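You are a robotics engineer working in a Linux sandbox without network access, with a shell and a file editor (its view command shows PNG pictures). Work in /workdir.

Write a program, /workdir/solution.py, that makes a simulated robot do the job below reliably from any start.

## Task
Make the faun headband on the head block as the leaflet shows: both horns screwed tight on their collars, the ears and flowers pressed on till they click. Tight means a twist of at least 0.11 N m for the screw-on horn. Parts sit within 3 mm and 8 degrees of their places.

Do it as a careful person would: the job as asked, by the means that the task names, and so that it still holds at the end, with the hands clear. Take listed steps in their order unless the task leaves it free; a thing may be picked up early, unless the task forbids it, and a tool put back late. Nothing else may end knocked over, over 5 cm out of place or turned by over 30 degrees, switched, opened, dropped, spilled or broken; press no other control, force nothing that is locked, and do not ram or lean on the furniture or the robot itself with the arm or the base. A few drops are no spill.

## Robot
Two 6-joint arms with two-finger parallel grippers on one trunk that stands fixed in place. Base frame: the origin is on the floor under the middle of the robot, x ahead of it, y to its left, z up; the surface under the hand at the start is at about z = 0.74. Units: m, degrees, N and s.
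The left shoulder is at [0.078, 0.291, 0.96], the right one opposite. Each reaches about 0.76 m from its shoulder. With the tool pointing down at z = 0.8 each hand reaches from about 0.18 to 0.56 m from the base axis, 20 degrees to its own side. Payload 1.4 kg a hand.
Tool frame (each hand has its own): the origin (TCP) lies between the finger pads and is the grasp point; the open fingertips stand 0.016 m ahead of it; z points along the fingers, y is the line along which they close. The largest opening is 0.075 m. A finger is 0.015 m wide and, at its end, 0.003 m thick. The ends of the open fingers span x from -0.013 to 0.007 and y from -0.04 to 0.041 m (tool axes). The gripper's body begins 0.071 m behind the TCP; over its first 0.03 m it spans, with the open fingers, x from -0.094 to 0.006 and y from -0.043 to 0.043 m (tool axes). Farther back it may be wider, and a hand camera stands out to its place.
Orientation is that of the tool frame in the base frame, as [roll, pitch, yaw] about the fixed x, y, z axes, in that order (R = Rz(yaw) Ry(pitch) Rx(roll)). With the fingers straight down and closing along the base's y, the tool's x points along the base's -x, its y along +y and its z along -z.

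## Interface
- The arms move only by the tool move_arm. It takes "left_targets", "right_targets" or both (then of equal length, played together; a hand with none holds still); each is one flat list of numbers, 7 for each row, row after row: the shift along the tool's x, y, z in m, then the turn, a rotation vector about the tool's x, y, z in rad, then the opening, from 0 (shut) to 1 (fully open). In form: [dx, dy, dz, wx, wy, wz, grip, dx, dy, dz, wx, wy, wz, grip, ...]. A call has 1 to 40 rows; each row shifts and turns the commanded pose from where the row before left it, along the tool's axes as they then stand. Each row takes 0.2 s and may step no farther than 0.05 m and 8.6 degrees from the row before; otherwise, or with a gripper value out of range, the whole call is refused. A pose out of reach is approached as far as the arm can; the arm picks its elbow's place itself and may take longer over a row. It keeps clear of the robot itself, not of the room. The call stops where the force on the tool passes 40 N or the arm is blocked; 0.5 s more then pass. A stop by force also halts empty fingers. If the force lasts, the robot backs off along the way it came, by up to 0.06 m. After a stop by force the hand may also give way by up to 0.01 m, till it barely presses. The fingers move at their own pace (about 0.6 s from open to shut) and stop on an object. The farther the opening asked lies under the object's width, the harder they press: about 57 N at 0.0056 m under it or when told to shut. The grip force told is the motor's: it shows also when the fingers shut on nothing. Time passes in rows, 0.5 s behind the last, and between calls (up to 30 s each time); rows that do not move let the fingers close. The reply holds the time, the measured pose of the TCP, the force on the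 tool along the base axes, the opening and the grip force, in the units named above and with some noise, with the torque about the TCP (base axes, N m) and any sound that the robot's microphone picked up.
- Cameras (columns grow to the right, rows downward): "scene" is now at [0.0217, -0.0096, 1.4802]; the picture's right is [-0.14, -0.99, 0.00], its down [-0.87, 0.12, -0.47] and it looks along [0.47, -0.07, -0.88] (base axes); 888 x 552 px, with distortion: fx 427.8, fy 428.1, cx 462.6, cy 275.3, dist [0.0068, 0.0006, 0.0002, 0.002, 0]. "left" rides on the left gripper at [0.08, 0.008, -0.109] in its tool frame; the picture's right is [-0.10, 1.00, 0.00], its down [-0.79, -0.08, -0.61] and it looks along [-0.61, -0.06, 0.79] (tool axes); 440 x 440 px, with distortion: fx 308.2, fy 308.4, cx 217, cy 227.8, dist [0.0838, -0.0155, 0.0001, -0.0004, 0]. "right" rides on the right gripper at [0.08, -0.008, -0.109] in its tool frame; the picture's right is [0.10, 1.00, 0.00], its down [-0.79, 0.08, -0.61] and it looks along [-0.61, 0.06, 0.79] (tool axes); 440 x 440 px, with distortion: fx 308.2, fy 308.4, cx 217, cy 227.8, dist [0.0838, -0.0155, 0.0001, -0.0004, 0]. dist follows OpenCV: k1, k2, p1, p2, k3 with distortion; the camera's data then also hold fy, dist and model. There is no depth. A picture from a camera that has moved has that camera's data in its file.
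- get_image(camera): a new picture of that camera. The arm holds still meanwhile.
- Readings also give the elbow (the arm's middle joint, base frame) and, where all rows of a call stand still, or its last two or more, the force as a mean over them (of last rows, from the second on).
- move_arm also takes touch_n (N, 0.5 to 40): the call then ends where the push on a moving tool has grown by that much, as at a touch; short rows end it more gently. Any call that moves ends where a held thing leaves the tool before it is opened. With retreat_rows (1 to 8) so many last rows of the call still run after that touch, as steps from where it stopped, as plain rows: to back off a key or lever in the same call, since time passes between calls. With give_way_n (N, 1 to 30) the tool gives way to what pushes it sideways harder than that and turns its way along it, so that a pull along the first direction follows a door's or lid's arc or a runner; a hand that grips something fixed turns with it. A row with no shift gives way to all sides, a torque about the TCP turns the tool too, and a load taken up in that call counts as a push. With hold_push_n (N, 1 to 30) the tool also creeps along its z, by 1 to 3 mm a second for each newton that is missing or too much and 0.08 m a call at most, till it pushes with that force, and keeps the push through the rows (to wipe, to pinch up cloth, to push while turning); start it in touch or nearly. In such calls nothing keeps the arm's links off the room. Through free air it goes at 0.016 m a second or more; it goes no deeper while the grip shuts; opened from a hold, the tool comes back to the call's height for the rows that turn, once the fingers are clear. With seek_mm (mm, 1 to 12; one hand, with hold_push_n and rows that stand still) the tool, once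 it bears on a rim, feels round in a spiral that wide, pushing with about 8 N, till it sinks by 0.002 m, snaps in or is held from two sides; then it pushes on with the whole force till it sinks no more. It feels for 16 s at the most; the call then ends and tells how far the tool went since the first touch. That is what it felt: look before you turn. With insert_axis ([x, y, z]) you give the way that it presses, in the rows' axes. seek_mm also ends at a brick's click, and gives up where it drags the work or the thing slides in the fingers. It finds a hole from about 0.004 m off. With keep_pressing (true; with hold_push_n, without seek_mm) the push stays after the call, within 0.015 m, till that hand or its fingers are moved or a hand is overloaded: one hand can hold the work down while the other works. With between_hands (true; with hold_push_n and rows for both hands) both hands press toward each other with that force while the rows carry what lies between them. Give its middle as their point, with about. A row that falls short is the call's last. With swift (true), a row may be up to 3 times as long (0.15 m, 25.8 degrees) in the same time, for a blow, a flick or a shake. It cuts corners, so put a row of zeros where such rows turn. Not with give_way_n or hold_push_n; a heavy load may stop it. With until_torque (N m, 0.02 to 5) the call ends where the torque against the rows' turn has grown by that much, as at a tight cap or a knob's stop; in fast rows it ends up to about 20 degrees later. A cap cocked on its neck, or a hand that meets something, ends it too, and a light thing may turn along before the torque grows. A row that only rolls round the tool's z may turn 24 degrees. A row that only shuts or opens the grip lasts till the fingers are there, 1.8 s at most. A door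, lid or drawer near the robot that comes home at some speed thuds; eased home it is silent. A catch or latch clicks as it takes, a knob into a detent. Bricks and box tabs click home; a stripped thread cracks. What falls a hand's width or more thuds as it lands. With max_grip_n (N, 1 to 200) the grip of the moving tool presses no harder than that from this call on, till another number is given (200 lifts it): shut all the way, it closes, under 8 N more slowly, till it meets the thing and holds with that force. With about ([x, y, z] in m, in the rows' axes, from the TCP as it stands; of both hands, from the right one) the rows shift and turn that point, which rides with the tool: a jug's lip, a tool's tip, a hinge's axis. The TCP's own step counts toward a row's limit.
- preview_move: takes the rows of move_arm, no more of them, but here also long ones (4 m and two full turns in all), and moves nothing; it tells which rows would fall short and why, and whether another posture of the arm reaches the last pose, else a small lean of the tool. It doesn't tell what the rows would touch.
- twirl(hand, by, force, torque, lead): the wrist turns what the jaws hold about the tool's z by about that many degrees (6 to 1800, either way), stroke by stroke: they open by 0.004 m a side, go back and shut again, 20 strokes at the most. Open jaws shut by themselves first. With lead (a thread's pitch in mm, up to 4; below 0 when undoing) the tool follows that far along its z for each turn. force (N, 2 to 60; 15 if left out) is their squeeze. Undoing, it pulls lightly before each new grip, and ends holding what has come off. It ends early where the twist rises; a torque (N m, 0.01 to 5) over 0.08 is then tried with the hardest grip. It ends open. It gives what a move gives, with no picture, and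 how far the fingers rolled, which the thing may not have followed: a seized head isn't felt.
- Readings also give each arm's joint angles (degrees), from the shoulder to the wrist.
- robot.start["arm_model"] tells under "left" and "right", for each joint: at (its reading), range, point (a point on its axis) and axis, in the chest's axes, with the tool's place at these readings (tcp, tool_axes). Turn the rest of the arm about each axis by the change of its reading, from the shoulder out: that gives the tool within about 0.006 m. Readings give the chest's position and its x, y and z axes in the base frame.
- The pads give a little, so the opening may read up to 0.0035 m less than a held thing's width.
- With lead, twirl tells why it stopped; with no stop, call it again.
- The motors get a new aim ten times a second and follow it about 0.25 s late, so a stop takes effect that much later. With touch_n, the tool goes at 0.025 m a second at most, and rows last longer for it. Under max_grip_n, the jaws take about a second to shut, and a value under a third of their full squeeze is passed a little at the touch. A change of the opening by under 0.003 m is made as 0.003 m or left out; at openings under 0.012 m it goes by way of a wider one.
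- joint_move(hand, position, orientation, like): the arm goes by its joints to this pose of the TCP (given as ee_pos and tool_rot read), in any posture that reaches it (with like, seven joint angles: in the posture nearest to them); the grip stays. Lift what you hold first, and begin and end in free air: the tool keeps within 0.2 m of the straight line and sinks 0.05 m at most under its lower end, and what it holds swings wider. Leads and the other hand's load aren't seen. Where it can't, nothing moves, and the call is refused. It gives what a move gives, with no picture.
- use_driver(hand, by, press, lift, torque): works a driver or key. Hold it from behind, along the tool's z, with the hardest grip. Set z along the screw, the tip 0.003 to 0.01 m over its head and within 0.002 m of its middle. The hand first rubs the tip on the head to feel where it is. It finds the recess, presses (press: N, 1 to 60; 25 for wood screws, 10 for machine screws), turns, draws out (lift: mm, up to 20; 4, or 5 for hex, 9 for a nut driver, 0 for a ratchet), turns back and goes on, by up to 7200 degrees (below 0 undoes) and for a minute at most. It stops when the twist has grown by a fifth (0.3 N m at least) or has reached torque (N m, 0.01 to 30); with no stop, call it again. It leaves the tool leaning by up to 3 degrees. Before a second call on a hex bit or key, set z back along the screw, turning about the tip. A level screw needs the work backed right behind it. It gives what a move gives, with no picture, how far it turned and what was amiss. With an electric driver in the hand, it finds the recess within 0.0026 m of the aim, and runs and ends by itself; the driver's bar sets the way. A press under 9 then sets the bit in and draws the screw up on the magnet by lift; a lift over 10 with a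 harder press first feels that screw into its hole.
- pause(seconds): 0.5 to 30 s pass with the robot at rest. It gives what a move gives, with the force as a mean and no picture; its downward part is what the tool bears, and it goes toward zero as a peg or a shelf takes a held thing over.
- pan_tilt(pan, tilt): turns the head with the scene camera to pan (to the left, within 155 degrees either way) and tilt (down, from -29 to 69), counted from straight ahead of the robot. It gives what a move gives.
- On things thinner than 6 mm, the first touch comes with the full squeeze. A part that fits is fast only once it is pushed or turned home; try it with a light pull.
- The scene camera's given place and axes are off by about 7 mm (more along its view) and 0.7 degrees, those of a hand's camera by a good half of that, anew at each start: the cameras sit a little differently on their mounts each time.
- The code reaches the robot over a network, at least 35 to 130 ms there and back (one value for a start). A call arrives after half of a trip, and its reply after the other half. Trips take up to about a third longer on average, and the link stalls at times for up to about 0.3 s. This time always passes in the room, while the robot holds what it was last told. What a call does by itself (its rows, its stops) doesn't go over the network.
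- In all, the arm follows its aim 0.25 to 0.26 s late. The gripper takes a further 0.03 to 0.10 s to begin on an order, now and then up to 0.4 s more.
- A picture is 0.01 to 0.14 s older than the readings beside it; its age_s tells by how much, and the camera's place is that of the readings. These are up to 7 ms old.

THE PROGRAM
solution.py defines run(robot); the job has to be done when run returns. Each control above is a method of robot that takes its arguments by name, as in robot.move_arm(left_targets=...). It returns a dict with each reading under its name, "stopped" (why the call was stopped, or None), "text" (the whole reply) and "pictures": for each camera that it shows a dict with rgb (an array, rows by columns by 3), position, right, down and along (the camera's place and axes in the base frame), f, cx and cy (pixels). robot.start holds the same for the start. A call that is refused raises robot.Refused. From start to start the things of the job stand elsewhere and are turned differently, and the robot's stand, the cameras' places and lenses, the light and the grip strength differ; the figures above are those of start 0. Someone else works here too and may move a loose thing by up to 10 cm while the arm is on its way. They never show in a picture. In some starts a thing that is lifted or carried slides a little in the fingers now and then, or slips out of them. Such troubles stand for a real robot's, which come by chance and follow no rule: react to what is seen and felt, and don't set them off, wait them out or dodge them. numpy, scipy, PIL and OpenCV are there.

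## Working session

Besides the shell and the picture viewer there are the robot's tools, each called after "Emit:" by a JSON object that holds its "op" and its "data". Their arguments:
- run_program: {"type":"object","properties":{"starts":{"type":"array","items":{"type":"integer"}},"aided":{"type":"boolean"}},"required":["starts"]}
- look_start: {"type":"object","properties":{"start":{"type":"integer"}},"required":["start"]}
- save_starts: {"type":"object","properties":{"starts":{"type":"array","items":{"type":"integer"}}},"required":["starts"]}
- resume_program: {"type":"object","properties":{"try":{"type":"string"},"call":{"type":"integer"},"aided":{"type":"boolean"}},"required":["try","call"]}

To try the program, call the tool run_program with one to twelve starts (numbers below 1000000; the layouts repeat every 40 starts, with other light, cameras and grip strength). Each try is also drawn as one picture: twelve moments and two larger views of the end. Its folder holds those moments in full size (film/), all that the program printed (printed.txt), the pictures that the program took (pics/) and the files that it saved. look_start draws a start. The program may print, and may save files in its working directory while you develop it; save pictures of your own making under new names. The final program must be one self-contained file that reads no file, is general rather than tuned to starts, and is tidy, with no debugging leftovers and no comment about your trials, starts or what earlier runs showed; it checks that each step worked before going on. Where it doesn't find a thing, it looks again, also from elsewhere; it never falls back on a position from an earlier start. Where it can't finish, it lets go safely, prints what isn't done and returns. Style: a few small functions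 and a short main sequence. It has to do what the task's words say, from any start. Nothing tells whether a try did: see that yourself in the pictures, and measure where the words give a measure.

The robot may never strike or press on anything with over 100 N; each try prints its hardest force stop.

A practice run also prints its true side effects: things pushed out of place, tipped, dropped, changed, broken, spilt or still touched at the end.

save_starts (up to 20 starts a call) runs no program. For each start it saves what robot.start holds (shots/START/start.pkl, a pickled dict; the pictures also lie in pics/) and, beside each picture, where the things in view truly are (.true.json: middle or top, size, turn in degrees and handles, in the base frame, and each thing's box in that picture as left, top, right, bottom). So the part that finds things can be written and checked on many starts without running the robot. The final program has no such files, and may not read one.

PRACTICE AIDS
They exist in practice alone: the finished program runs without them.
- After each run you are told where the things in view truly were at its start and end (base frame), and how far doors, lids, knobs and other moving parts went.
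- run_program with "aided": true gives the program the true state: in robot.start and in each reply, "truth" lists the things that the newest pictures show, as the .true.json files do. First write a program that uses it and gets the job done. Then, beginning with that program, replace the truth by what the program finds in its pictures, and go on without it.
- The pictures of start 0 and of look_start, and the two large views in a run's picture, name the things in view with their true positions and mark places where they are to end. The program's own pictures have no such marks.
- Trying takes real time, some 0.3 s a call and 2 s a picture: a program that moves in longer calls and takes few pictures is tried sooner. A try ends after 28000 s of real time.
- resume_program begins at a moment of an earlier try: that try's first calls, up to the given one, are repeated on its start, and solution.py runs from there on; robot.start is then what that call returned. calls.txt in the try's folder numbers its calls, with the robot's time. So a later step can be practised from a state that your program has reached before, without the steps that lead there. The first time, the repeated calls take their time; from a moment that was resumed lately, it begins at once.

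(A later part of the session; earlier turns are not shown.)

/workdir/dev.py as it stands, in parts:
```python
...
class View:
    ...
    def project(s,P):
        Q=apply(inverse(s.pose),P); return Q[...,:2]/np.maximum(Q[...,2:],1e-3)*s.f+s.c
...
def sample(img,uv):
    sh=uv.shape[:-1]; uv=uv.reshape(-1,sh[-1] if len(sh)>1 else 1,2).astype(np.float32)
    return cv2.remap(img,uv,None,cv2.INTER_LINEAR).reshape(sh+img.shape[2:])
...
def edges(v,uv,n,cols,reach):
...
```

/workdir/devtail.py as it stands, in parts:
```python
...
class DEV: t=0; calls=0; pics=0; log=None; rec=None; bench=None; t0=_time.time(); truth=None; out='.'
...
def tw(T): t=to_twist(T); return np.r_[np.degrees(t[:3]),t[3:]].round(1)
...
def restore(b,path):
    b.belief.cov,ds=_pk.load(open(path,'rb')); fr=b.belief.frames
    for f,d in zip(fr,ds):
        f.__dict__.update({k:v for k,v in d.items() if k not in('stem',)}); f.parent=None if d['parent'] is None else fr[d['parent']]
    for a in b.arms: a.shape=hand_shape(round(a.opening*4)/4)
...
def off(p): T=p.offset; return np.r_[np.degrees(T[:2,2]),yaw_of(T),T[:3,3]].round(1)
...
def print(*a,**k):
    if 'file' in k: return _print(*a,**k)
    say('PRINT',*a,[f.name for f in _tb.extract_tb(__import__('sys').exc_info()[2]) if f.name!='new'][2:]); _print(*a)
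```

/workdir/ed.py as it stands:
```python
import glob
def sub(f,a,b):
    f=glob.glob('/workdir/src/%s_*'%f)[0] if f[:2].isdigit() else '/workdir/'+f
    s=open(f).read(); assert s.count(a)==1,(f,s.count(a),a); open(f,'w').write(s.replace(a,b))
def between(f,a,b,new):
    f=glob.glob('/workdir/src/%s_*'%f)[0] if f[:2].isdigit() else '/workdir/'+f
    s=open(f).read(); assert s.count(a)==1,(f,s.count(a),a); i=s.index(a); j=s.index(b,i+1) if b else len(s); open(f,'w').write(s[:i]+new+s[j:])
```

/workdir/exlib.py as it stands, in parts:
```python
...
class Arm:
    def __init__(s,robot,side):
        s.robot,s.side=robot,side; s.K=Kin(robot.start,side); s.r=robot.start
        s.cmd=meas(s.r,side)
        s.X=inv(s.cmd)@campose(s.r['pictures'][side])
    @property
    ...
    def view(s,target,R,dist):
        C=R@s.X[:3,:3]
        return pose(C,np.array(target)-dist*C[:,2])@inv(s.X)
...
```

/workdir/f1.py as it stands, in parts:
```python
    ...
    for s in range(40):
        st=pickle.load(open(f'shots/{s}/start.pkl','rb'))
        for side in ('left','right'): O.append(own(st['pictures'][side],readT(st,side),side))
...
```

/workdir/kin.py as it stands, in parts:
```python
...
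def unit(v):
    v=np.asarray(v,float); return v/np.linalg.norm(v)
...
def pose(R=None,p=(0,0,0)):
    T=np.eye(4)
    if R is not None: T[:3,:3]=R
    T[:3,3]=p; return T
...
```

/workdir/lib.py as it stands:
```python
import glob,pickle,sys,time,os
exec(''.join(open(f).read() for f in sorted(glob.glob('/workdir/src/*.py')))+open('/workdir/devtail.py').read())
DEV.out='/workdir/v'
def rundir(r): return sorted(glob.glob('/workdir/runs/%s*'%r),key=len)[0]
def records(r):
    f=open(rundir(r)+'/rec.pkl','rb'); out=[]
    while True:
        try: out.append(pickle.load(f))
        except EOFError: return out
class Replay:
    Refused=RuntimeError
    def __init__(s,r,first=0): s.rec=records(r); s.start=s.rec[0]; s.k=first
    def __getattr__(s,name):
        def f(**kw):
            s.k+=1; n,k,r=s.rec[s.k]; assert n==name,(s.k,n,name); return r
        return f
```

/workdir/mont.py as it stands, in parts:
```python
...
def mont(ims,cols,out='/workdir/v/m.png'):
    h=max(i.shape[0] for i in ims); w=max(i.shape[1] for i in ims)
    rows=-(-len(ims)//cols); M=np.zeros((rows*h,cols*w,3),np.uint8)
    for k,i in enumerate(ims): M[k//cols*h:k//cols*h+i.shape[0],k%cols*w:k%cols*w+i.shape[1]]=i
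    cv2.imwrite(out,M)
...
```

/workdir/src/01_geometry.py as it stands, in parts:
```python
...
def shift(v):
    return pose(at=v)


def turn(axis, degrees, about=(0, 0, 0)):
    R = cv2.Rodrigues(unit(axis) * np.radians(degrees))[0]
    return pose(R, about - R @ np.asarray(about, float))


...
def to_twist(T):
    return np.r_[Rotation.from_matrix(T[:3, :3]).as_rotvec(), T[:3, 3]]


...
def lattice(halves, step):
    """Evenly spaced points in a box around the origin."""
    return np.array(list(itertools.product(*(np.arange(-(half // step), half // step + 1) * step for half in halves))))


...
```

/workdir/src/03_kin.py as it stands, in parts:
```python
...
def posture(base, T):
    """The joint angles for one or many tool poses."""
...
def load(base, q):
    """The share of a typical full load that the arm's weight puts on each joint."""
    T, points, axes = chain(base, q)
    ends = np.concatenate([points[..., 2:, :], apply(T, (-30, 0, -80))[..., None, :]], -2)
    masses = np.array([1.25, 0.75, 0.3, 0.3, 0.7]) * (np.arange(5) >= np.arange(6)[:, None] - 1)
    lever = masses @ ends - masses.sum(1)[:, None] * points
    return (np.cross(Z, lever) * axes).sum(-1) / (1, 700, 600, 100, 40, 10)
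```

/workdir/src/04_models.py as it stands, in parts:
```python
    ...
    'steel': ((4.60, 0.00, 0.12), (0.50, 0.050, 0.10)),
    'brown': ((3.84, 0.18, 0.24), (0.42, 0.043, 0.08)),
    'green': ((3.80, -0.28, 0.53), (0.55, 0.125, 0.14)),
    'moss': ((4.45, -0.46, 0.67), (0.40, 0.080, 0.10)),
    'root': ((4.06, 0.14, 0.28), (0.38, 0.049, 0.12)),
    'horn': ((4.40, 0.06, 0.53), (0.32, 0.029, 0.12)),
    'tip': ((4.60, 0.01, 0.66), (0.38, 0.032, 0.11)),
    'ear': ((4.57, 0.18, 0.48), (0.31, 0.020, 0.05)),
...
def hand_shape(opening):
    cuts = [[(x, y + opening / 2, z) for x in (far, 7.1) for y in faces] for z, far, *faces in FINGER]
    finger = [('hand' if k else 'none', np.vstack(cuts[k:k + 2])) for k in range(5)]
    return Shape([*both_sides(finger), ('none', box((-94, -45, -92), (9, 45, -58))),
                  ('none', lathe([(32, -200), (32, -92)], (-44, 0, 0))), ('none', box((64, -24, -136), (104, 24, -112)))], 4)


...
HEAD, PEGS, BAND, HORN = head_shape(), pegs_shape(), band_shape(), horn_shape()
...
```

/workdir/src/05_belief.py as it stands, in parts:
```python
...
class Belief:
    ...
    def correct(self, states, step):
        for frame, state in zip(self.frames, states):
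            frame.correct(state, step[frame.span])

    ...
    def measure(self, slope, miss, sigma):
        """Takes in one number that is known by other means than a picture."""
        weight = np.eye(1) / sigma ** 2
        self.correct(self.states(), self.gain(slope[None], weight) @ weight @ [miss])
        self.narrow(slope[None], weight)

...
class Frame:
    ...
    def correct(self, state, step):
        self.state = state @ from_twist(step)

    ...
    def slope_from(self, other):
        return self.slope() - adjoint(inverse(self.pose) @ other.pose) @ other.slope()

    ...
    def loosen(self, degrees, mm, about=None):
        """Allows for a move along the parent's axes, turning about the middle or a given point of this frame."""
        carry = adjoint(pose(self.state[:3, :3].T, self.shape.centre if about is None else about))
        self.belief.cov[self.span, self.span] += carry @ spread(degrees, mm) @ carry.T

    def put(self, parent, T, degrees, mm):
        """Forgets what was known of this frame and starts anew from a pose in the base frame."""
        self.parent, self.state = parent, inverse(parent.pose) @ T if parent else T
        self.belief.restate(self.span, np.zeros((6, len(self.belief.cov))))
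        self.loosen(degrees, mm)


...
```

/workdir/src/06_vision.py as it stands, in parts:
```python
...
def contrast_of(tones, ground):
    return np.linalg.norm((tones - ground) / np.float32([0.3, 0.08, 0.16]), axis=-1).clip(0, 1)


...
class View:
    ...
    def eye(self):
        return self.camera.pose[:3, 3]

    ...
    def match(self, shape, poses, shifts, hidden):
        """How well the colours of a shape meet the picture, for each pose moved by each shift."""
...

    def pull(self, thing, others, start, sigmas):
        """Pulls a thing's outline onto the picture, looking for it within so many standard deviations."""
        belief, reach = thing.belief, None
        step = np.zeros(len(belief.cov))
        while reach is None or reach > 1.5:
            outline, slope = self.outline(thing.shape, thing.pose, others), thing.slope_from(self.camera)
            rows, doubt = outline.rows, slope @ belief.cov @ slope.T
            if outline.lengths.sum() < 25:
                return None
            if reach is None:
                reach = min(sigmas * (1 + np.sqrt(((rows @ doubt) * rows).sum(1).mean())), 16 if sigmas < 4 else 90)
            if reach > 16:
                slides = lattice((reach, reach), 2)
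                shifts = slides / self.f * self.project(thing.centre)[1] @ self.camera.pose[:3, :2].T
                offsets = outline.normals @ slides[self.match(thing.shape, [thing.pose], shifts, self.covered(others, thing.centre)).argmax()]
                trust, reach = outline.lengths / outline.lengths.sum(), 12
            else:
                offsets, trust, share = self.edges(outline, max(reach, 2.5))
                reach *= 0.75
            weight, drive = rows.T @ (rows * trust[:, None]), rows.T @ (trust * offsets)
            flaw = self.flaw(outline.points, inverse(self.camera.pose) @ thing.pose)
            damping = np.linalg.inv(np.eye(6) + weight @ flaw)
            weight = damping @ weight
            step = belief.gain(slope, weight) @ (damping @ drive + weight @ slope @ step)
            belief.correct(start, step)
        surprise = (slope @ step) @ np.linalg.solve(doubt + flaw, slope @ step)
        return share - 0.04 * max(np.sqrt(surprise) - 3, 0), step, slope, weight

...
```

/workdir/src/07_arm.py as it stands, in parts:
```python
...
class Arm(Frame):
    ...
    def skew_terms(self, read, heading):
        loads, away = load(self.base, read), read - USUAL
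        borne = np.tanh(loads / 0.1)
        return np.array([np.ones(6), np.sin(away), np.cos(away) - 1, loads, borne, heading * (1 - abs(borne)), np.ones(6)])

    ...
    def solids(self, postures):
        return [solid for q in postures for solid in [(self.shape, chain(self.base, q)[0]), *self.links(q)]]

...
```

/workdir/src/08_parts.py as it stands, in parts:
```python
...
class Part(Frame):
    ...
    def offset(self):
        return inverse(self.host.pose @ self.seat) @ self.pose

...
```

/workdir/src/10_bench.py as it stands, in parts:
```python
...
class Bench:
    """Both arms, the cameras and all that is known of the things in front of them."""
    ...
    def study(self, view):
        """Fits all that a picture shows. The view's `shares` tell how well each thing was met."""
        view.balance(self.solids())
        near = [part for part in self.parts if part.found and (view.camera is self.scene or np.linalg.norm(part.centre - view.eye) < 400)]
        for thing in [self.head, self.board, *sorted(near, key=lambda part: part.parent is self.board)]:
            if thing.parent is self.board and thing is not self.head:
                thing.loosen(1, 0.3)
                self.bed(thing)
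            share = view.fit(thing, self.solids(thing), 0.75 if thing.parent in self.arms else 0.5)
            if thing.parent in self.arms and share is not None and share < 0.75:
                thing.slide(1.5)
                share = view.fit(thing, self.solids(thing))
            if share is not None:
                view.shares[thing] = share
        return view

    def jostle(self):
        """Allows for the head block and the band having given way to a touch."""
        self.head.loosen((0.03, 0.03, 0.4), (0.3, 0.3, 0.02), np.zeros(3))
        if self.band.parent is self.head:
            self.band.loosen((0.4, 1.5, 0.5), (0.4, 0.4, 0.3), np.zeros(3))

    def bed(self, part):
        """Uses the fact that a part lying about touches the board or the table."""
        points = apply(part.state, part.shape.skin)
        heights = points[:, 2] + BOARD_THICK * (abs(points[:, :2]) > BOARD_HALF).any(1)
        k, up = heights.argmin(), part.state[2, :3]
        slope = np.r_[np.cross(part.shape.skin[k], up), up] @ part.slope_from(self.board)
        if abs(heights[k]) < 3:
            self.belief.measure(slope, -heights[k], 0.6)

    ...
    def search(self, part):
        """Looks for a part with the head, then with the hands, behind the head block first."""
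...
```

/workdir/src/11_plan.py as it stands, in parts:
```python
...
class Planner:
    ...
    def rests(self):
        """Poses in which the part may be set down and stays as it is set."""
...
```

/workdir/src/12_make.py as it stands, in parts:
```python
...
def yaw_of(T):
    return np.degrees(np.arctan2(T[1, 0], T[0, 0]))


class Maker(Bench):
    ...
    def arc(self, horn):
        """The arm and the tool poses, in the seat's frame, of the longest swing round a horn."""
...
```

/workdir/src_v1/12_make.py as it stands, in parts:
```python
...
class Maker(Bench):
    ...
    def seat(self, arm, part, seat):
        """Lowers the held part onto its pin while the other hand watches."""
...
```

```bash
cd /workdir && cp -r src src_021 && python - <<'E'
from ed import *
sub('04',"""    'brown': ((3.84, 0.18, 0.24), (0.42, 0.043, 0.08)),
    'green': ((3.80, -0.28, 0.53), (0.55, 0.125, 0.14)),
    'moss': ((4.45, -0.46, 0.67), (0.40, 0.080, 0.10)),
    'root': ((4.06, 0.14, 0.28), (0.38, 0.049, 0.12)),
    'horn': ((4.40, 0.06, 0.53), (0.32, 0.029, 0.12)),
    'tip': ((4.60, 0.01, 0.66), (0.38, 0.032, 0.11)),""","""    'brown': ((3.90, 0.18, 0.23), (0.44, 0.043, 0.08)),
    'green': ((3.90, -0.27, 0.50), (0.55, 0.120, 0.13)),
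    'moss': ((4.30, -0.44, 0.67), (0.45, 0.080, 0.10)),
    'root': ((3.98, 0.14, 0.26), (0.42, 0.049, 0.12)),
    'horn': ((4.28, 0.06, 0.51), (0.44, 0.030, 0.13)),
    'tip': ((4.52, 0.02, 0.62), (0.45, 0.033, 0.13)),""")
sub('06','''    def pull(self, thing, others, start, sigmas):''','''    def support(self, shape, T, others):
        """How well an outline is met, give or take a few pixels."""
        outline = self.outline(shape, T, others)
        return 6 * self.edges(outline, 6)[1].sum() / (outline.lengths.sum() + 30) if len(outline.lengths) else 0

    def pull(self, thing, others, start, sigmas):''')
sub('10','''                self.bed(thing)
            share''','''                self.bed(thing)
            if thing.shape is HORN and thing.parent is self.band and not thing.fast:
                self.find_turn(view, thing)
            share''')
between('10','    def jostle(self):','    def bed(self','''    def find_turn(self, view, horn):
        """Finds how a horn that is not yet tight is turned on its stud."""
        axis, others = self.band.pose @ horn.seat @ shift(horn.offset[2, 3] * Z), self.solids(horn)
        T = max((axis @ turn(Z, yaw) for yaw in range(0, 360, 8)), key=lambda T: view.support(HORN, T, others))
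        if view.support(HORN, T, others) > max(view.support(HORN, horn.pose, others) + 0.02, 0.2):
            horn.put(self.band, T, (0.5, 0.5, 6), (0.3, 0.3, 0.8))

    def jostle(self):
        """Allows for the head block having given way to a touch, and the band within the play of its rests."""
        self.head.loosen((0.03, 0.03, 0.4), (0.3, 0.3, 0.02), np.zeros(3))
        if self.band.parent is self.head:
            self.band.loosen((0.4, 1.5, 0.5), (0.4, 0.4, 0.3), np.zeros(3))
            for k, play in ((0, 0.015), (2, 0.01), (3, 0.7), (4, 1.5), (5, 0.8)):
                self.belief.measure(self.band.slope_from(self.head)[k], -to_twist(self.band.offset)[k], play)

''')
E
cat > k3.py <<'E'
from lib import *
class R: Refused=RuntimeError
s,ck,lo,hi=map(int,sys.argv[1:5])
r=R(); r.start=pickle.load(open(f'shots/{s}/start.pkl','rb'))
b=Maker(r); restore(b,f'runs/021_start{s}/ck{ck}.pkl')
h=[p for p in b.parts if p.name=='right horn'][0]; h.put(b.band,b.band.pose@h.seat@shift(5.8*Z)@turn(Z,-88),1,.5)
arm,tools=b.arc(h); print(arm.name,len(tools))
for a in b.arms: a.read=np.radians([55*a.sign,0,90,75,0,0]); a.correct(a.state,np.zeros(42))
arm.opening=48; arm.shape=hand_shape(48)
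import re
log=open(f'runs/021_start{s}/log.txt').read().splitlines()
ks=[int(re.search(r'pic(\d+)',a).group(1)) for a,c in zip(log,log[1:]) if ' pic' in a and ('TURN_OF right' in c or 'right horn: it is not on' in c)][lo:hi]
print(ks)
for k in ks:
    im=cv2.imread(f'runs/021_start{s}/o{k:03d}.jpg')[::-1,::-1].astype(np.uint8)
    m=(im[...,0].astype(int)+im[...,1]-2*im[...,2].astype(int)>40)|((im[...,2].astype(int)-im[...,1]>70)&(im[...,1]<110))
    im=cv2.inpaint(np.ascontiguousarray(im),cv2.dilate(np.uint8(m),np.ones((2,2))),2,cv2.INPAINT_TELEA)
    rgb=255*(cv2.resize(im,(440,440),interpolation=cv2.INTER_AREA)[...,::-1]/255)**(1/.75)
    pic=dict(r.start['pictures'][arm.name]); pic['rgb']=rgb; pic['dist']=np.zeros(5)
    q=posture(arm.base,b.band.pose@h.seat@tools[0])
    for _ in range(3): arm.read=arm.read+q-arm.q; arm.terms=arm.skew_terms(arm.read,arm.heading); arm.correct(arm.state,np.zeros(42))
    i=arm.span.stop-6; b.belief.cov[i:i+6,i:i+6]+=np.eye(6)*np.radians(.4)**2
    b.jostle(); h.loosen((.3,.3,10),(.1,.1,.5),np.zeros(3)); y0=yaw_of(h.state); DEV.pics=k; t0=time.time()
    v=b.study(View(pic,arm.camera)); dt=time.time()-t0
    axis=b.band.pose@h.seat@shift(h.offset[2,3]*Z); sc=np.array([v.support(HORN,axis@turn(Z,yaw_of(h.state)+d),b.solids(h)) for d in range(0,360,10)])
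    print(k,round((y0-yaw_of(h.state)+90)%360-90),off(h),round(v.shares.get(h,0),2),sc[0].round(2),sc[4:-3].max().round(2),'band',off(b.band),tw(b.head.state)[2:5],round(dt,1))
E
python k3.py 0 167 0 30
```

```text
right 29
[94, 95, 96, 99, 102, 103, 106, 109, 110, 113, 116, 117, 118, 121, 122, 123, 126, 127, 128, 129, 130, 131, 132, 133, 134, 135, 136, 137, 138, 139]
94 82 [   0.3    0.1 -170.1   -0.1   -0.1    5.5] 0.73 0.28 0.26 band [-0.2 -0.1 -0.2 -0.4 -0.5  0.1] [ 0.  -0.3  0.3] 1.8
95 130 [ 0.2 -0.  59.5 -0.5  0.3  4.9] 0.7 0.34 0.21 band [-0.4 -0.1  0.  -0.5 -0.6  0.1] [ 0.1 -0.3  0.3] 1.1
96 139 [  0.1  -0.  -79.1  -0.2  -0.    5.2] 0.75 0.34 0.25 band [-1.  -0.2  0.1 -0.4 -0.6 -0.1] [ 0.4 -0.3  0.3] 1.6
99 105 [  0.1   0.1 176.2  -0.1   0.    4.9] 0.9 0.36 0.27 band [-1.5 -0.3  0.2 -0.4 -0.6 -0.2] [ 0.7 -0.3  0.2] 1.6
102 119 [ 0.1 -0.1 57.4 -0.2  0.1  4.2] 0.78 0.34 0.23 band [-2.  -0.2  0.2 -0.2 -0.6 -0. ] [ 1.  -0.3  0.2] 1.0
103 145 [  0.1  -0.  -87.7  -0.2  -0.    4.1] 0.71 0.33 0.26 band [-2.6 -0.2  0.3 -0.2 -0.6 -0. ] [ 1.4 -0.3  0.1] 1.0
106 90 [   0.2   -0.  -178.1   -0.2   -0.2    4. ] 0.81 0.32 0.25 band [-2.9 -0.4  0.2 -0.  -0.8 -0.3] [ 1.6 -0.3  0.1] 1.5
109 117 [ 0.2 -0.3 65.1 -0.2  0.2  3.4] 0.75 0.37 0.24 band [-3.1 -0.3  0.2  0.  -0.4 -0.2] [ 2.  -0.4 -0. ] 1.5
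110 -15 [ 0.3 -0.2 79.9 -0.3  0.2  3.1] 0.8 0.33 0.33 band [-3.4 -0.1  0.2  0.1 -0.  -0. ] [ 2.3 -0.4 -0.1] 0.9
113 246 [   0.1   -0.  -166.5   -0.1    0.2    2.6] 0.75 0.32 0.27 band [-3.5 -0.1  0.2  0.2  0.1 -0.1] [ 2.7 -0.4 -0.1] 0.9
116 126 [-0.  -0.1 67.2 -0.4  0.2  2.4] 0.81 0.41 0.24 band [-3.2 -0.1  0.2  0.1  0.1 -0.2] [ 3.  -0.4 -0.1] 1.0
117 137 [  0.2  -0.1 -69.5  -0.4   0.    2.2] 0.79 0.29 0.28 band [-3.  -0.2  0.2  0.   0.1 -0.2] [ 3.2 -0.4 -0.2] 0.9
118 114 [  0.   -0.  176.5  -0.1   0.1   2.2] 0.74 0.36 0.26 band [-2.6 -0.3  0.1  0.1 -0.1 -0.1] [ 3.3 -0.5 -0.2] 1.1
121 109 [ 0.1 -0.3 67.6 -0.5  0.4  1.6] 0.72 0.37 0.25 band [-3.  -0.3  0.1 -0.1 -0.1 -0.2] [ 3.5 -0.5 -0.2] 1.6
122 139 [  0.1  -0.1 -71.5  -0.2   0.1   1.4] 0.74 0.33 0.33 band [-3.2 -0.2  0.1 -0.1  0.  -0.2] [ 3.6 -0.4 -0.2] 1.7
123 98 [   0.1   -0.1 -169.4   -0.2    0.7    0.9] 0.77 0.27 0.21 band [-3.  -0.2  0.1  0.   0.1  0.1] [ 3.8 -0.5 -0.3] 1.7
126 124 [ 0.2 -0.1 66.7 -0.6  0.3  0.4] 0.76 0.37 0.23 band [-3.1  0.   0.1 -0.3  0.1  0.1] [ 4.1 -0.4 -0.3] 1.6
127 16 [ 0.1 -0.3 50.5 -0.5  0.3  0.7] 0.66 0.33 0.26 band [-3.5  0.   0.1 -0.1  0.2  0. ] [ 4.3 -0.4 -0.3] 1.2
128 5 [ 0.  -0.4 45.8 -0.4  0.4  1. ] 0.65 0.31 0.31 band [-4.1 -0.1  0.2  0.  -0.1  0. ] [ 4.6 -0.5 -0.4] 2.2
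129 5 [-0.1 -0.7 40.4 -0.4  0.4  1.3] 0.65 0.26 0.28 band [-4.3 -0.2  0.1  0.3 -0.1 -0.1] [ 4.6 -0.5 -0.4] 1.4
130 7 [-0.4 -0.8 33.5 -0.4  0.4  1.7] 0.7 0.29 0.27 band [-4.3 -0.3  0.   0.4 -0.  -0.2] [ 4.7 -0.6 -0.5] 1.4
131 0 [-0.6 -0.9 33.4 -0.4  0.4  1.7] 0.67 0.23 0.25 band [-4.3 -0.2 -0.   0.2 -0.1  0. ] [ 4.8 -0.7 -0.5] 1.2
132 -1 [-0.6 -0.9 34.  -0.4  0.4  1.7] 0.72 0.27 0.26 band [-4.7 -0.1 -0.1  0.1 -0.2  0. ] [ 4.6 -0.7 -0.5] 1.2
133 1 [-0.7 -1.  33.5 -0.4  0.5  1.6] 0.64 0.22 0.27 band [-5.  -0.1 -0.1  0.1 -0.2  0.2] [ 4.6 -0.8 -0.6] 1.2
134 1 [-0.8 -1.1 32.5 -0.4  0.5  1.6] 0.71 0.28 0.29 band [-5.2 -0.1 -0.2  0.3 -0.1 -0. ] [ 4.4 -0.9 -0.6] 1.4
135 0 [-0.8 -1.2 32.6 -0.4  0.5  1.4] 0.73 0.24 0.26 band [-5.2 -0.  -0.3  0.2 -0.2  0.1] [ 4.1 -0.9 -0.7] 1.2
136 -2 [-0.8 -1.2 34.4 -0.4  0.5  1.4] 0.7 0.2 0.24 band [-5.2 -0.1 -0.4  0.2 -0.2  0.2] [ 3.7 -1.  -0.7] 1.2
137 2 [-1.  -1.2 32.6 -0.5  0.5  1.2] 0.7 0.21 0.26 band [-5.1 -0.  -0.4  0.5  0.1  0.1] [ 3.3 -1.1 -0.8] 1.2
138 -2 [-1.  -1.3 34.7 -0.5  0.5  1. ] 0.69 0.19 0.27 band [-5.1 -0.2 -0.5  0.6 -0.  -0.1] [ 2.6 -1.2 -0.8] 1.8
139 -1 [-1.1 -1.4 35.4 -0.4  0.5  1.1] 0.71 0.23 0.31 band [-5.6 -0.2 -0.5  0.6 -0.3 -0.3] [ 2.  -1.3 -0.9] 1.8
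```

```bash
cd /workdir && python - <<'E'
import cv2
from mont import mont
ims=[cv2.imread(f'v/o{k:03d}.jpg')[100:700,200:700] for k in (110,117,122,126,127,128,130,135)]
mont([cv2.resize(i,(400,480),interpolation=cv2.INTER_AREA) for i in ims],4)
E
```

```text
(no output)
```

View /workdir/v/m.png

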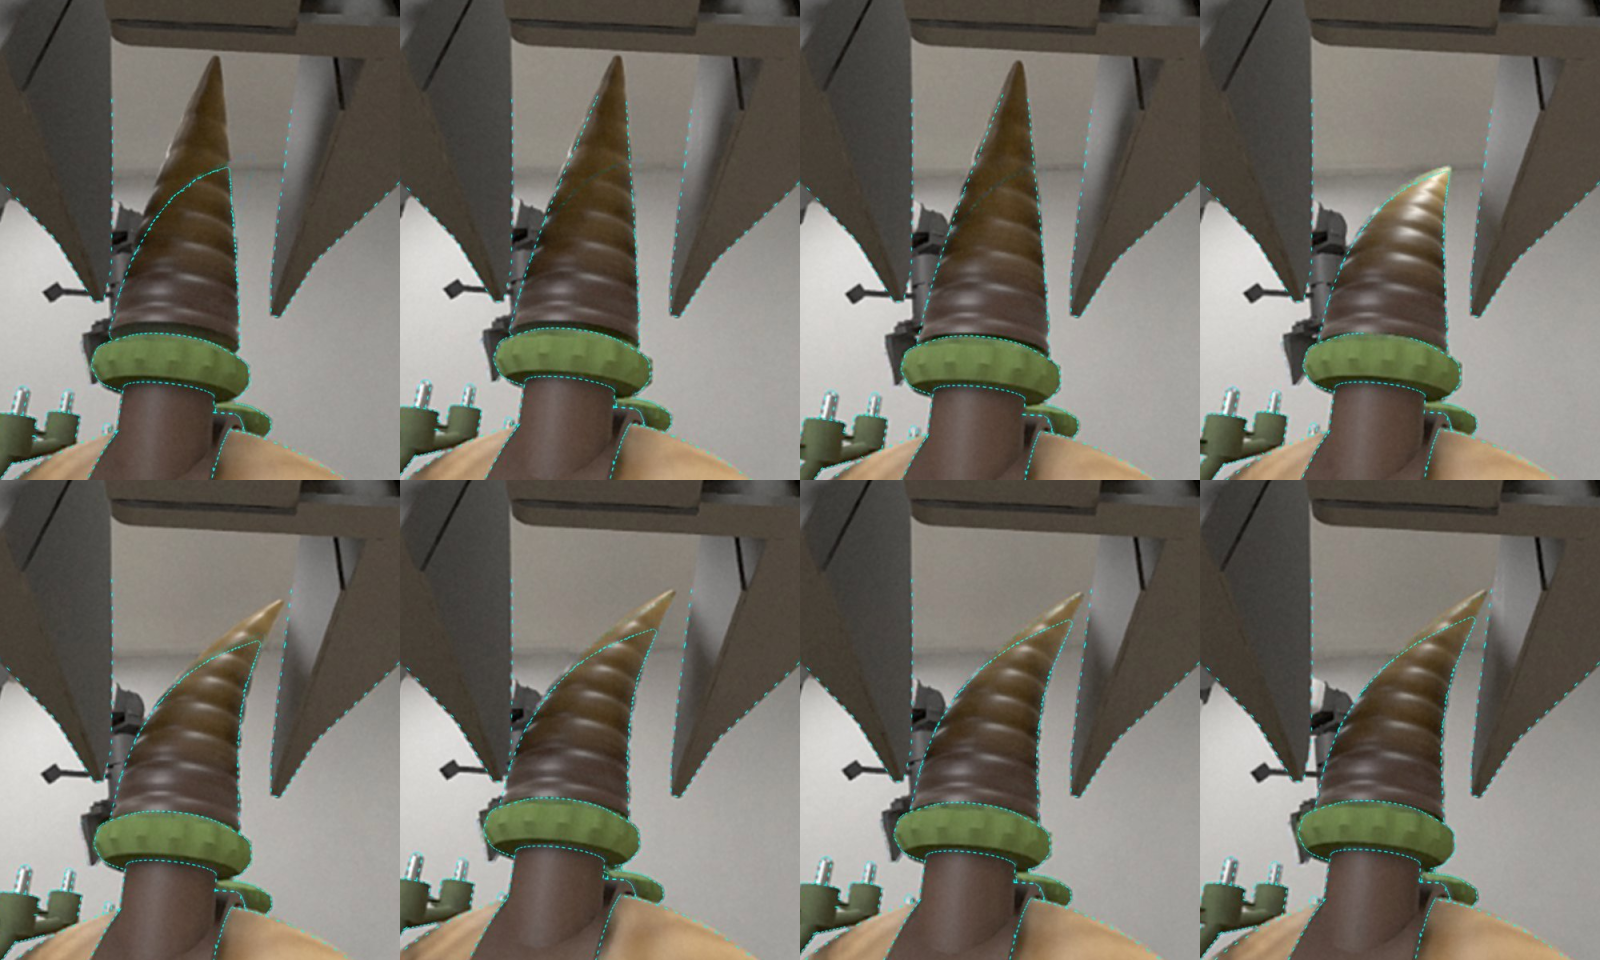

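```bash
cd /workdir && cat > k4.py <<'E'
from lib import *
import re,copy
class R: Refused=RuntimeError
Bench.find_turn=lambda *a:None
for s,name,ck in ((0,'right',167),(14,'right',193),(13,'right',244),(1,'right',None),(1,'left',None)):
    cks=sorted(int(f.split('ck')[-1][:-4]) for f in glob.glob(f'runs/021_start{s}/ck*.pkl')); ck=ck or cks[3 if name=='right' else 4]
    r=R(); r.start=pickle.load(open(f'shots/{s}/start.pkl','rb'))
    b=Maker(r); restore(b,f'runs/021_start{s}/ck{ck}.pkl')
    h=[p for p in b.parts if p.name==name+' horn'][0]; h.put(b.band,b.band.pose@h.seat@shift(5.8*Z)@turn(Z,-88),1,.5)
    arm,tools=b.arc(h); h.found=0
    log=open(f'runs/021_start{s}/log.txt').read().splitlines()
    ks=[int(re.search(r'pic(\d+)',a).group(1)) for a,c in zip(log,log[1:]) if ' pic' in a and (f'TURN_OF {name}' in c or f'{name} horn: it is not on' in c)][:26]
    out=[]; last=None; V=[]
    for k in ks:
        restore(b,f'runs/021_start{s}/ck{ck}.pkl'); h.found=0
        for a in b.arms: a.read=np.radians([55*a.sign,0,90,75,0,0]); a.correct(a.state,np.zeros(42))
        arm.opening=48; arm.shape=hand_shape(48)
        im=cv2.imread(f'runs/021_start{s}/o{k:03d}.jpg')[::-1,::-1].astype(np.uint8)
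        m=(im[...,0].astype(int)+im[...,1]-2*im[...,2].astype(int)>30)|((im[...,2].astype(int)-im[...,1]>70)&(im[...,1]<110))
        im=cv2.inpaint(np.ascontiguousarray(im),cv2.dilate(np.uint8(m),np.ones((2,2))),2,cv2.INPAINT_TELEA)
        rgb=255*(cv2.resize(im,(440,440),interpolation=cv2.INTER_AREA)[...,::-1]/255)**(1/.75)
        pic=dict(r.start['pictures'][arm.name]); pic['rgb']=rgb; pic['dist']=np.zeros(5)
        q=posture(arm.base,b.band.pose@h.seat@tools[0])
        for _ in range(3): arm.read=arm.read+q-arm.q; arm.terms=arm.skew_terms(arm.read,arm.heading); arm.correct(arm.state,np.zeros(42))
        i=arm.span.stop-6; b.belief.cov[i:i+6,i:i+6]+=np.eye(6)*np.radians(.4)**2
        b.jostle(); DEV.pics=k
        v=b.study(View(pic,arm.camera))
        seat=b.band.pose@h.seat; side=unit(np.cross(Z,v.eye-seat[:3,3]))
        g=lattice((24,30),1); P=seat[:3,3]+(g[:,:1]+62)*Z+g[:,1:]*side
        cur=sample(v.tones,v.project(P)[0])-v.camera.tint
        z=max(6.4-len(out)*.34,0); poses=[seat@shift(z*Z)@turn(Z,y) for y in range(0,360,10)]
        sc=v.match(HORN,poses,lattice((1,1,1),1),np.zeros((440,440),bool)).max(1)
        out.append((round(float(contrast_of(cur,last).mean()),2) if last is not None else 0, int(sc.argmax()*10))); last=cur; V.append(cur)
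    print(s,name,len(tools),[o[0] for o in out]); print('    ',[(a[1]-c[1]+90)%360-90 for a,c in zip(out,out[1:])],out[-1][1],flush=True)
    pickle.dump(V,open(f'v/sil{s}{name}.pkl','wb'))
E
python k4.py
```

```text
0 right 29 [0, 0.57, 0.62, 0.66, 0.61, 0.65, 0.62, 0.54, 0.57, 0.72, 0.53, 0.59, 0.64, 0.53, 0.56, 0.7, 0.59, 0.48, 0.44, 0.53, 0.43, 0.38, 0.41, 0.47, 0.39, 0.45]
     [80, -30, -70, 110, -50, -60, 100, -20, -50, 70, -30, -40, 70, -30, -60, 90, 50, -20, -10, 0, 0, 0, 0, 0, -10] 60
14 right 27 [0, 0.52, 0.82, 0.63, 0.59, 0.69, 0.54, 0.54, 0.7, 0.56, 0.56, 0.73, 0.56, 0.53, 0.72, 0.71, 0.45, 0.44, 0.47, 0.38, 0.65, 0.44, 0.44, 0.45, 0.37, 0.44]
     [60, -40, -30, 80, -50, -30, 80, -70, 10, 40, -60, 40, 0, -50, 80, -20, 0, 20, -20, 20, -10, 10, -20, 20, -10] 80
13 right 28 [0, 0.74, 0.63, 0.63, 0.55, 0.58, 0.74, 0.76, 0.58, 0.64, 0.54, 0.66, 0.68, 0.69, 0.72]
     [80, -20, -80, 100, -20, -80, 100, -20, -60, 90, -40, -60, 100, -30] 90
1 right 27 [0, 0.58, 0.62, 0.53, 0.56, 0.63, 0.65, 0.6, 0.61, 0.52, 0.44, 0.69, 0.64, 0.59, 0.56, 0.71, 0.6, 0.54, 0.63, 0.48, 0.5, 0.49, 0.33, 0.38, 0.39, 0.46]
     [70, -40, -40, 80, -40, -50, 100, -50, -40, 80, -40, -70, 100, -40, -60, 100, 50, -50, 0, 60, -50, 10, 0, 0, 0] 50
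1 left 28 [0, 0.7, 0.78, 0.8, 0.67, 0.66, 0.72, 0.52, 0.72, 0.72]
     [-10, -20, -20, 40, 10, -50, 30, -20, 30] 20
```

```bash
cd /workdir && wc -l src/*.py && cat src/01_geometry.py src/02_shape.py src/03_kin.py
```

```text
   86 src/01_geometry.py
   83 src/02_shape.py
   64 src/03_kin.py
  123 src/04_models.py
   89 src/05_belief.py
  243 src/06_vision.py
   72 src/06x_find.py
  193 src/07_arm.py
  160 src/08_parts.py
   79 src/09_space.py
  240 src/10_bench.py
  155 src/11_plan.py
  278 src/12_make.py
   13 src/13_run.py
 1878 total
"""Makes the faun headband on the head block. Lengths are in millimetres, forces in newtons.

Outlines of solid models are fitted to the pictures. One Kalman filter holds the poses of all things together
with the errors of arms and cameras, so each picture also calibrates the robot.
"""
import copy
import itertools
from collections import namedtuple
from contextlib import suppress
from functools import cached_property, lru_cache

import cv2
import numpy as np
from scipy.linalg import block_diag
from scipy.ndimage import gaussian_filter1d
from scipy.spatial import ConvexHull, cKDTree
from scipy.spatial.transform import Rotation

X, Y, Z = np.eye(3)


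class Trouble(Exception):
    """A step did not go as planned."""


# ---------------------------------------------------------------- poses

def unit(v):
    v = np.asarray(v, float)
    return v / np.maximum(np.linalg.norm(v, axis=-1, keepdims=True), 1e-12)


def pose(axes=None, at=(0, 0, 0)):
    T = np.eye(4)
    if axes is not None:
        T[:3, :3] = axes
    T[:3, 3] = at
    return T


def shift(v):
    return pose(at=v)


def turn(axis, degrees, about=(0, 0, 0)):
    R = cv2.Rodrigues(unit(axis) * np.radians(degrees))[0]
    return pose(R, about - R @ np.asarray(about, float))


def inverse(T):
    return np.linalg.inv(T)


def apply(T, points):
    """Points moved by one pose or by each of a stack of poses."""
    points = np.asarray(points, float)
    offset = T[..., None, :3, 3] if points.ndim > 1 else T[..., :3, 3]
    return points @ np.swapaxes(T[..., :3, :3], -1, -2) + offset


def from_twist(twist):
    return pose(cv2.Rodrigues(np.array(twist[:3], float))[0], twist[3:])


def to_twist(T):
    return np.r_[Rotation.from_matrix(T[:3, :3]).as_rotvec(), T[:3, 3]]


def adjoint(T):
    """Carries a small twist from the frame T into T's parent frame."""
    R = T[:3, :3]
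    return np.block([[R, np.zeros((3, 3))], [np.cross(T[:3, 3], R.T).T, R]])


def angle(a, b):
    return np.degrees(np.arccos(np.clip(np.sum(unit(a) * unit(b), -1), -1, 1)))


def lattice(halves, step):
    """Evenly spaced points in a box around the origin."""
    return np.array(list(itertools.product(*(np.arange(-(half // step), half // step + 1) * step for half in halves))))


def spread(degrees, mm):
    """The covariance of a twist with these standard deviations."""
    return np.diag(np.r_[np.radians(degrees) * np.ones(3), mm * np.ones(3)] ** 2)


# ---------------------------------------------------------------- solids

def box(low, high):
    return np.array(list(itertools.product(*zip(low, high))), float)


def lathe(profile, at=(0, 0, 0), sides=20):
    """Points of a body of revolution about z, from (radius, height) pairs."""
    a = np.arange(sides) * 2 * np.pi / sides
    return np.vstack([np.c_[r * np.cos(a), r * np.sin(a), np.full(sides, z)] for r, z in profile]) + at


def rod(a, b, radius):
    along = np.subtract(b, a)
    side = unit(np.cross(along, Z + 1e-3 * Y))
    axes = np.c_[side, np.cross(unit(along), side), unit(along)]
    return apply(pose(axes, a), lathe([(radius, 0), (radius, np.linalg.norm(along))], sides=10))


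class Shape:
    """A rigid thing made of convex pieces, each given as (colour, points). Colours that blend make no edges."""

    def __init__(self, pieces, step=2.5, blends=False):
        self.pieces, self.step, self.blends = pieces, step, blends
        self.colours = np.array([colour for colour, _ in pieces])
        self.points = np.vstack([points for _, points in pieces])
        self.centre = (self.points.min(0) + self.points.max(0)) / 2
        self.radius = np.linalg.norm(self.points - self.centre, axis=1).max()
        self.centres = np.array([(p.min(0) + p.max(0)) / 2 for _, p in pieces])
        self.radii = np.array([np.linalg.norm(p - c, axis=1).max() for (_, p), c in zip(pieces, self.centres)])
        self.planes, edges, first = [], [], 0
        for k, (_, points) in enumerate(pieces):
            hull = ConvexHull(points)
            self.planes.append(np.unique(hull.equations.round(4), axis=0))
            normals = hull.equations[:, :3]
            for face, corner in np.argwhere(hull.neighbors > np.arange(len(normals))[:, None]):
                other = hull.neighbors[face, corner]
                if normals[face] @ normals[other] < 0.99999:
                    a, b = np.delete(hull.simplices[face], corner)
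                    n = int(np.ceil(np.linalg.norm(points[a] - points[b]) / step))
                    edges += [(k, first + a, first + b, (i + 0.5) / n, 1 / n, *normals[face], *normals[other])
                              for i in range(n)]
            first += len(points)
        edges = np.array(edges)
        self.piece, self.a, self.b = edges[:, :3].T.astype(int)
        self.share = edges[:, 3:4]
        run = self.points[self.b] - self.points[self.a]
        self.middle, self.run = self.points[self.a] + run * edges[:, 3:4], run * edges[:, 4:5]
        self.faces = edges[:, 5:].reshape(-1, 2, 3)

    @cached_property
    def skin(self):
        """Points spread all over the surface."""
        found = [self.points]
        for _, points in self.pieces:
            for corners in points[ConvexHull(points).simplices]:
                n = int(np.linalg.norm(corners - np.roll(corners, 1, 0), axis=1).max() / self.step) + 1
                i, j = np.triu_indices(n + 1)
                found.append(np.c_[i, j - i, n - j] @ corners / n)
        found = np.vstack(found)
        return found[np.unique(np.round(found / self.step * 1.3), axis=0, return_index=True)[1]]

    def rim(self, eye):
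        """Which bits of edge lie on a piece's outline as seen from the eye."""
        facing = np.einsum('nij,nj->ni', self.faces, eye - self.middle)
        return np.flatnonzero(facing[:, 0] * facing[:, 1] < 0)

    def hit(self, eye, rays):
        """How far along each ray the shape is first met, and which piece that is."""
        depth, piece = np.full(len(rays), np.inf), np.full(len(rays), -1)
        to = self.centres - eye
        along = np.maximum(unit(rays) @ to.T, 0)
        near = (to ** 2).sum(1) - along ** 2 < self.radii ** 2
        for k in np.flatnonzero(near.any(0)):
            i, planes = np.flatnonzero(near[:, k]), self.planes[k]
            slope = rays[i] @ planes[:, :3].T + 1e-12
            t = -(planes[:, :3] @ eye + planes[:, 3]) / slope
            enter, leave = np.where(slope < 0, t, 0).max(1), np.where(slope > 0, t, np.inf).min(1)
            met = (0 < enter) & (enter < leave) & (enter < depth[i])
            depth[i[met]], piece[i[met]] = enter[met], k
        return depth, piece


# ---------------------------------------------------------------- kinematics

SHOULDER_OUT, UPPER_ARM, FOREARM, FOREARM_BEND, WRIST = 20.0, 264.0, 252.24, np.radians(13.76), 74.1
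TOOL, MAST = np.array([44.0, 0, 166.2]), 70
LIMITS = np.radians([(-120, 120), (-60, 118), (27, 170), (-88, 88), (-88, 88), (-118, 118)])


def spin(axis, radians):
    """Rotation matrices about base axis 0, 1 or 2."""
    i, j = (axis + 1) % 3, (axis + 2) % 3
    R = np.zeros(np.shape(radians) + (3, 3))
    R[..., axis, axis] = 1
    R[..., i, i] = R[..., j, j] = np.cos(radians)
    R[..., j, i], R[..., i, j] = np.sin(radians), -np.sin(radians)
    return R


def chain(base, q):
    """The tool's pose and a point and the axis of each joint, for one or many postures."""
    q = np.moveaxis(np.asarray(q, float), -1, 0)
    swing = spin(2, q[0])
    pitched = swing @ spin(1, q[1] + q[2] + q[3])
    R = pitched @ spin(0, q[4]) @ spin(2, q[5])
    shoulder = base + SHOULDER_OUT * swing[..., 0]
    elbow = shoulder + UPPER_ARM * (swing @ spin(1, q[1]))[..., 2]
    wrist = elbow + FOREARM * (swing @ spin(1, q[1] + q[2] - FOREARM_BEND))[..., 2]
    hub = wrist + WRIST * pitched[..., 2]
    T = np.zeros(R.shape[:-2] + (4, 4))
    T[..., :3, :3], T[..., :3, 3], T[..., 3, 3] = R, hub + R @ TOOL, 1
    points = np.stack([base + 0 * hub, shoulder, elbow, wrist, hub, hub], -2)
    axes = np.stack([swing[..., 2], *[swing[..., 1]] * 3, pitched[..., 0], R[..., 2]], -2)
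    return T, points, axes


def posture(base, T):
    """The joint angles for one or many tool poses."""
    R = T[..., :3, :3]
    x, y, z = np.moveaxis(T[..., :3, 3] - R @ TOOL - base, -1, 0)
    swing = np.arctan2(y, x)
    M = spin(2, -swing) @ R
    pitch = np.arctan2(M[..., 0, 2], M[..., 2, 2]) % (2 * np.pi)
    out, up = np.hypot(x, y) - SHOULDER_OUT - WRIST * np.sin(pitch), z - WRIST * np.cos(pitch)
    bend = np.arccos(np.clip((out ** 2 + up ** 2 - UPPER_ARM ** 2 - FOREARM ** 2) / (2 * UPPER_ARM * FOREARM), -1, 1))
    lift = np.arctan2(out, up) - np.arctan2(FOREARM * np.sin(bend), UPPER_ARM + FOREARM * np.cos(bend))
    elbow = bend + FOREARM_BEND
    return np.stack([swing, lift, elbow, pitch - lift - elbow, -np.arcsin(np.clip(M[..., 1, 2], -1, 1)),
                     np.arctan2(M[..., 1, 0], M[..., 1, 1])], -1)


def jacobian(base, q, at):
    """Turn and shift of the point `at`, in base axes, for each joint's radian."""
    _, points, axes = chain(base, q)
    return np.vstack([axes.T, np.cross(axes, at - points).T])


def load(base, q):
    """The share of a typical full load that the arm's weight puts on each joint."""
    T, points, axes = chain(base, q)
    ends = np.concatenate([points[..., 2:, :], apply(T, (-30, 0, -80))[..., None, :]], -2)
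    masses = np.array([1.25, 0.75, 0.3, 0.3, 0.7]) * (np.arange(5) >= np.arange(6)[:, None] - 1)
    lever = masses @ ends - masses.sum(1)[:, None] * points
    return (np.cross(Z, lever) * axes).sum(-1) / (1, 700, 600, 100, 40, 10)
```

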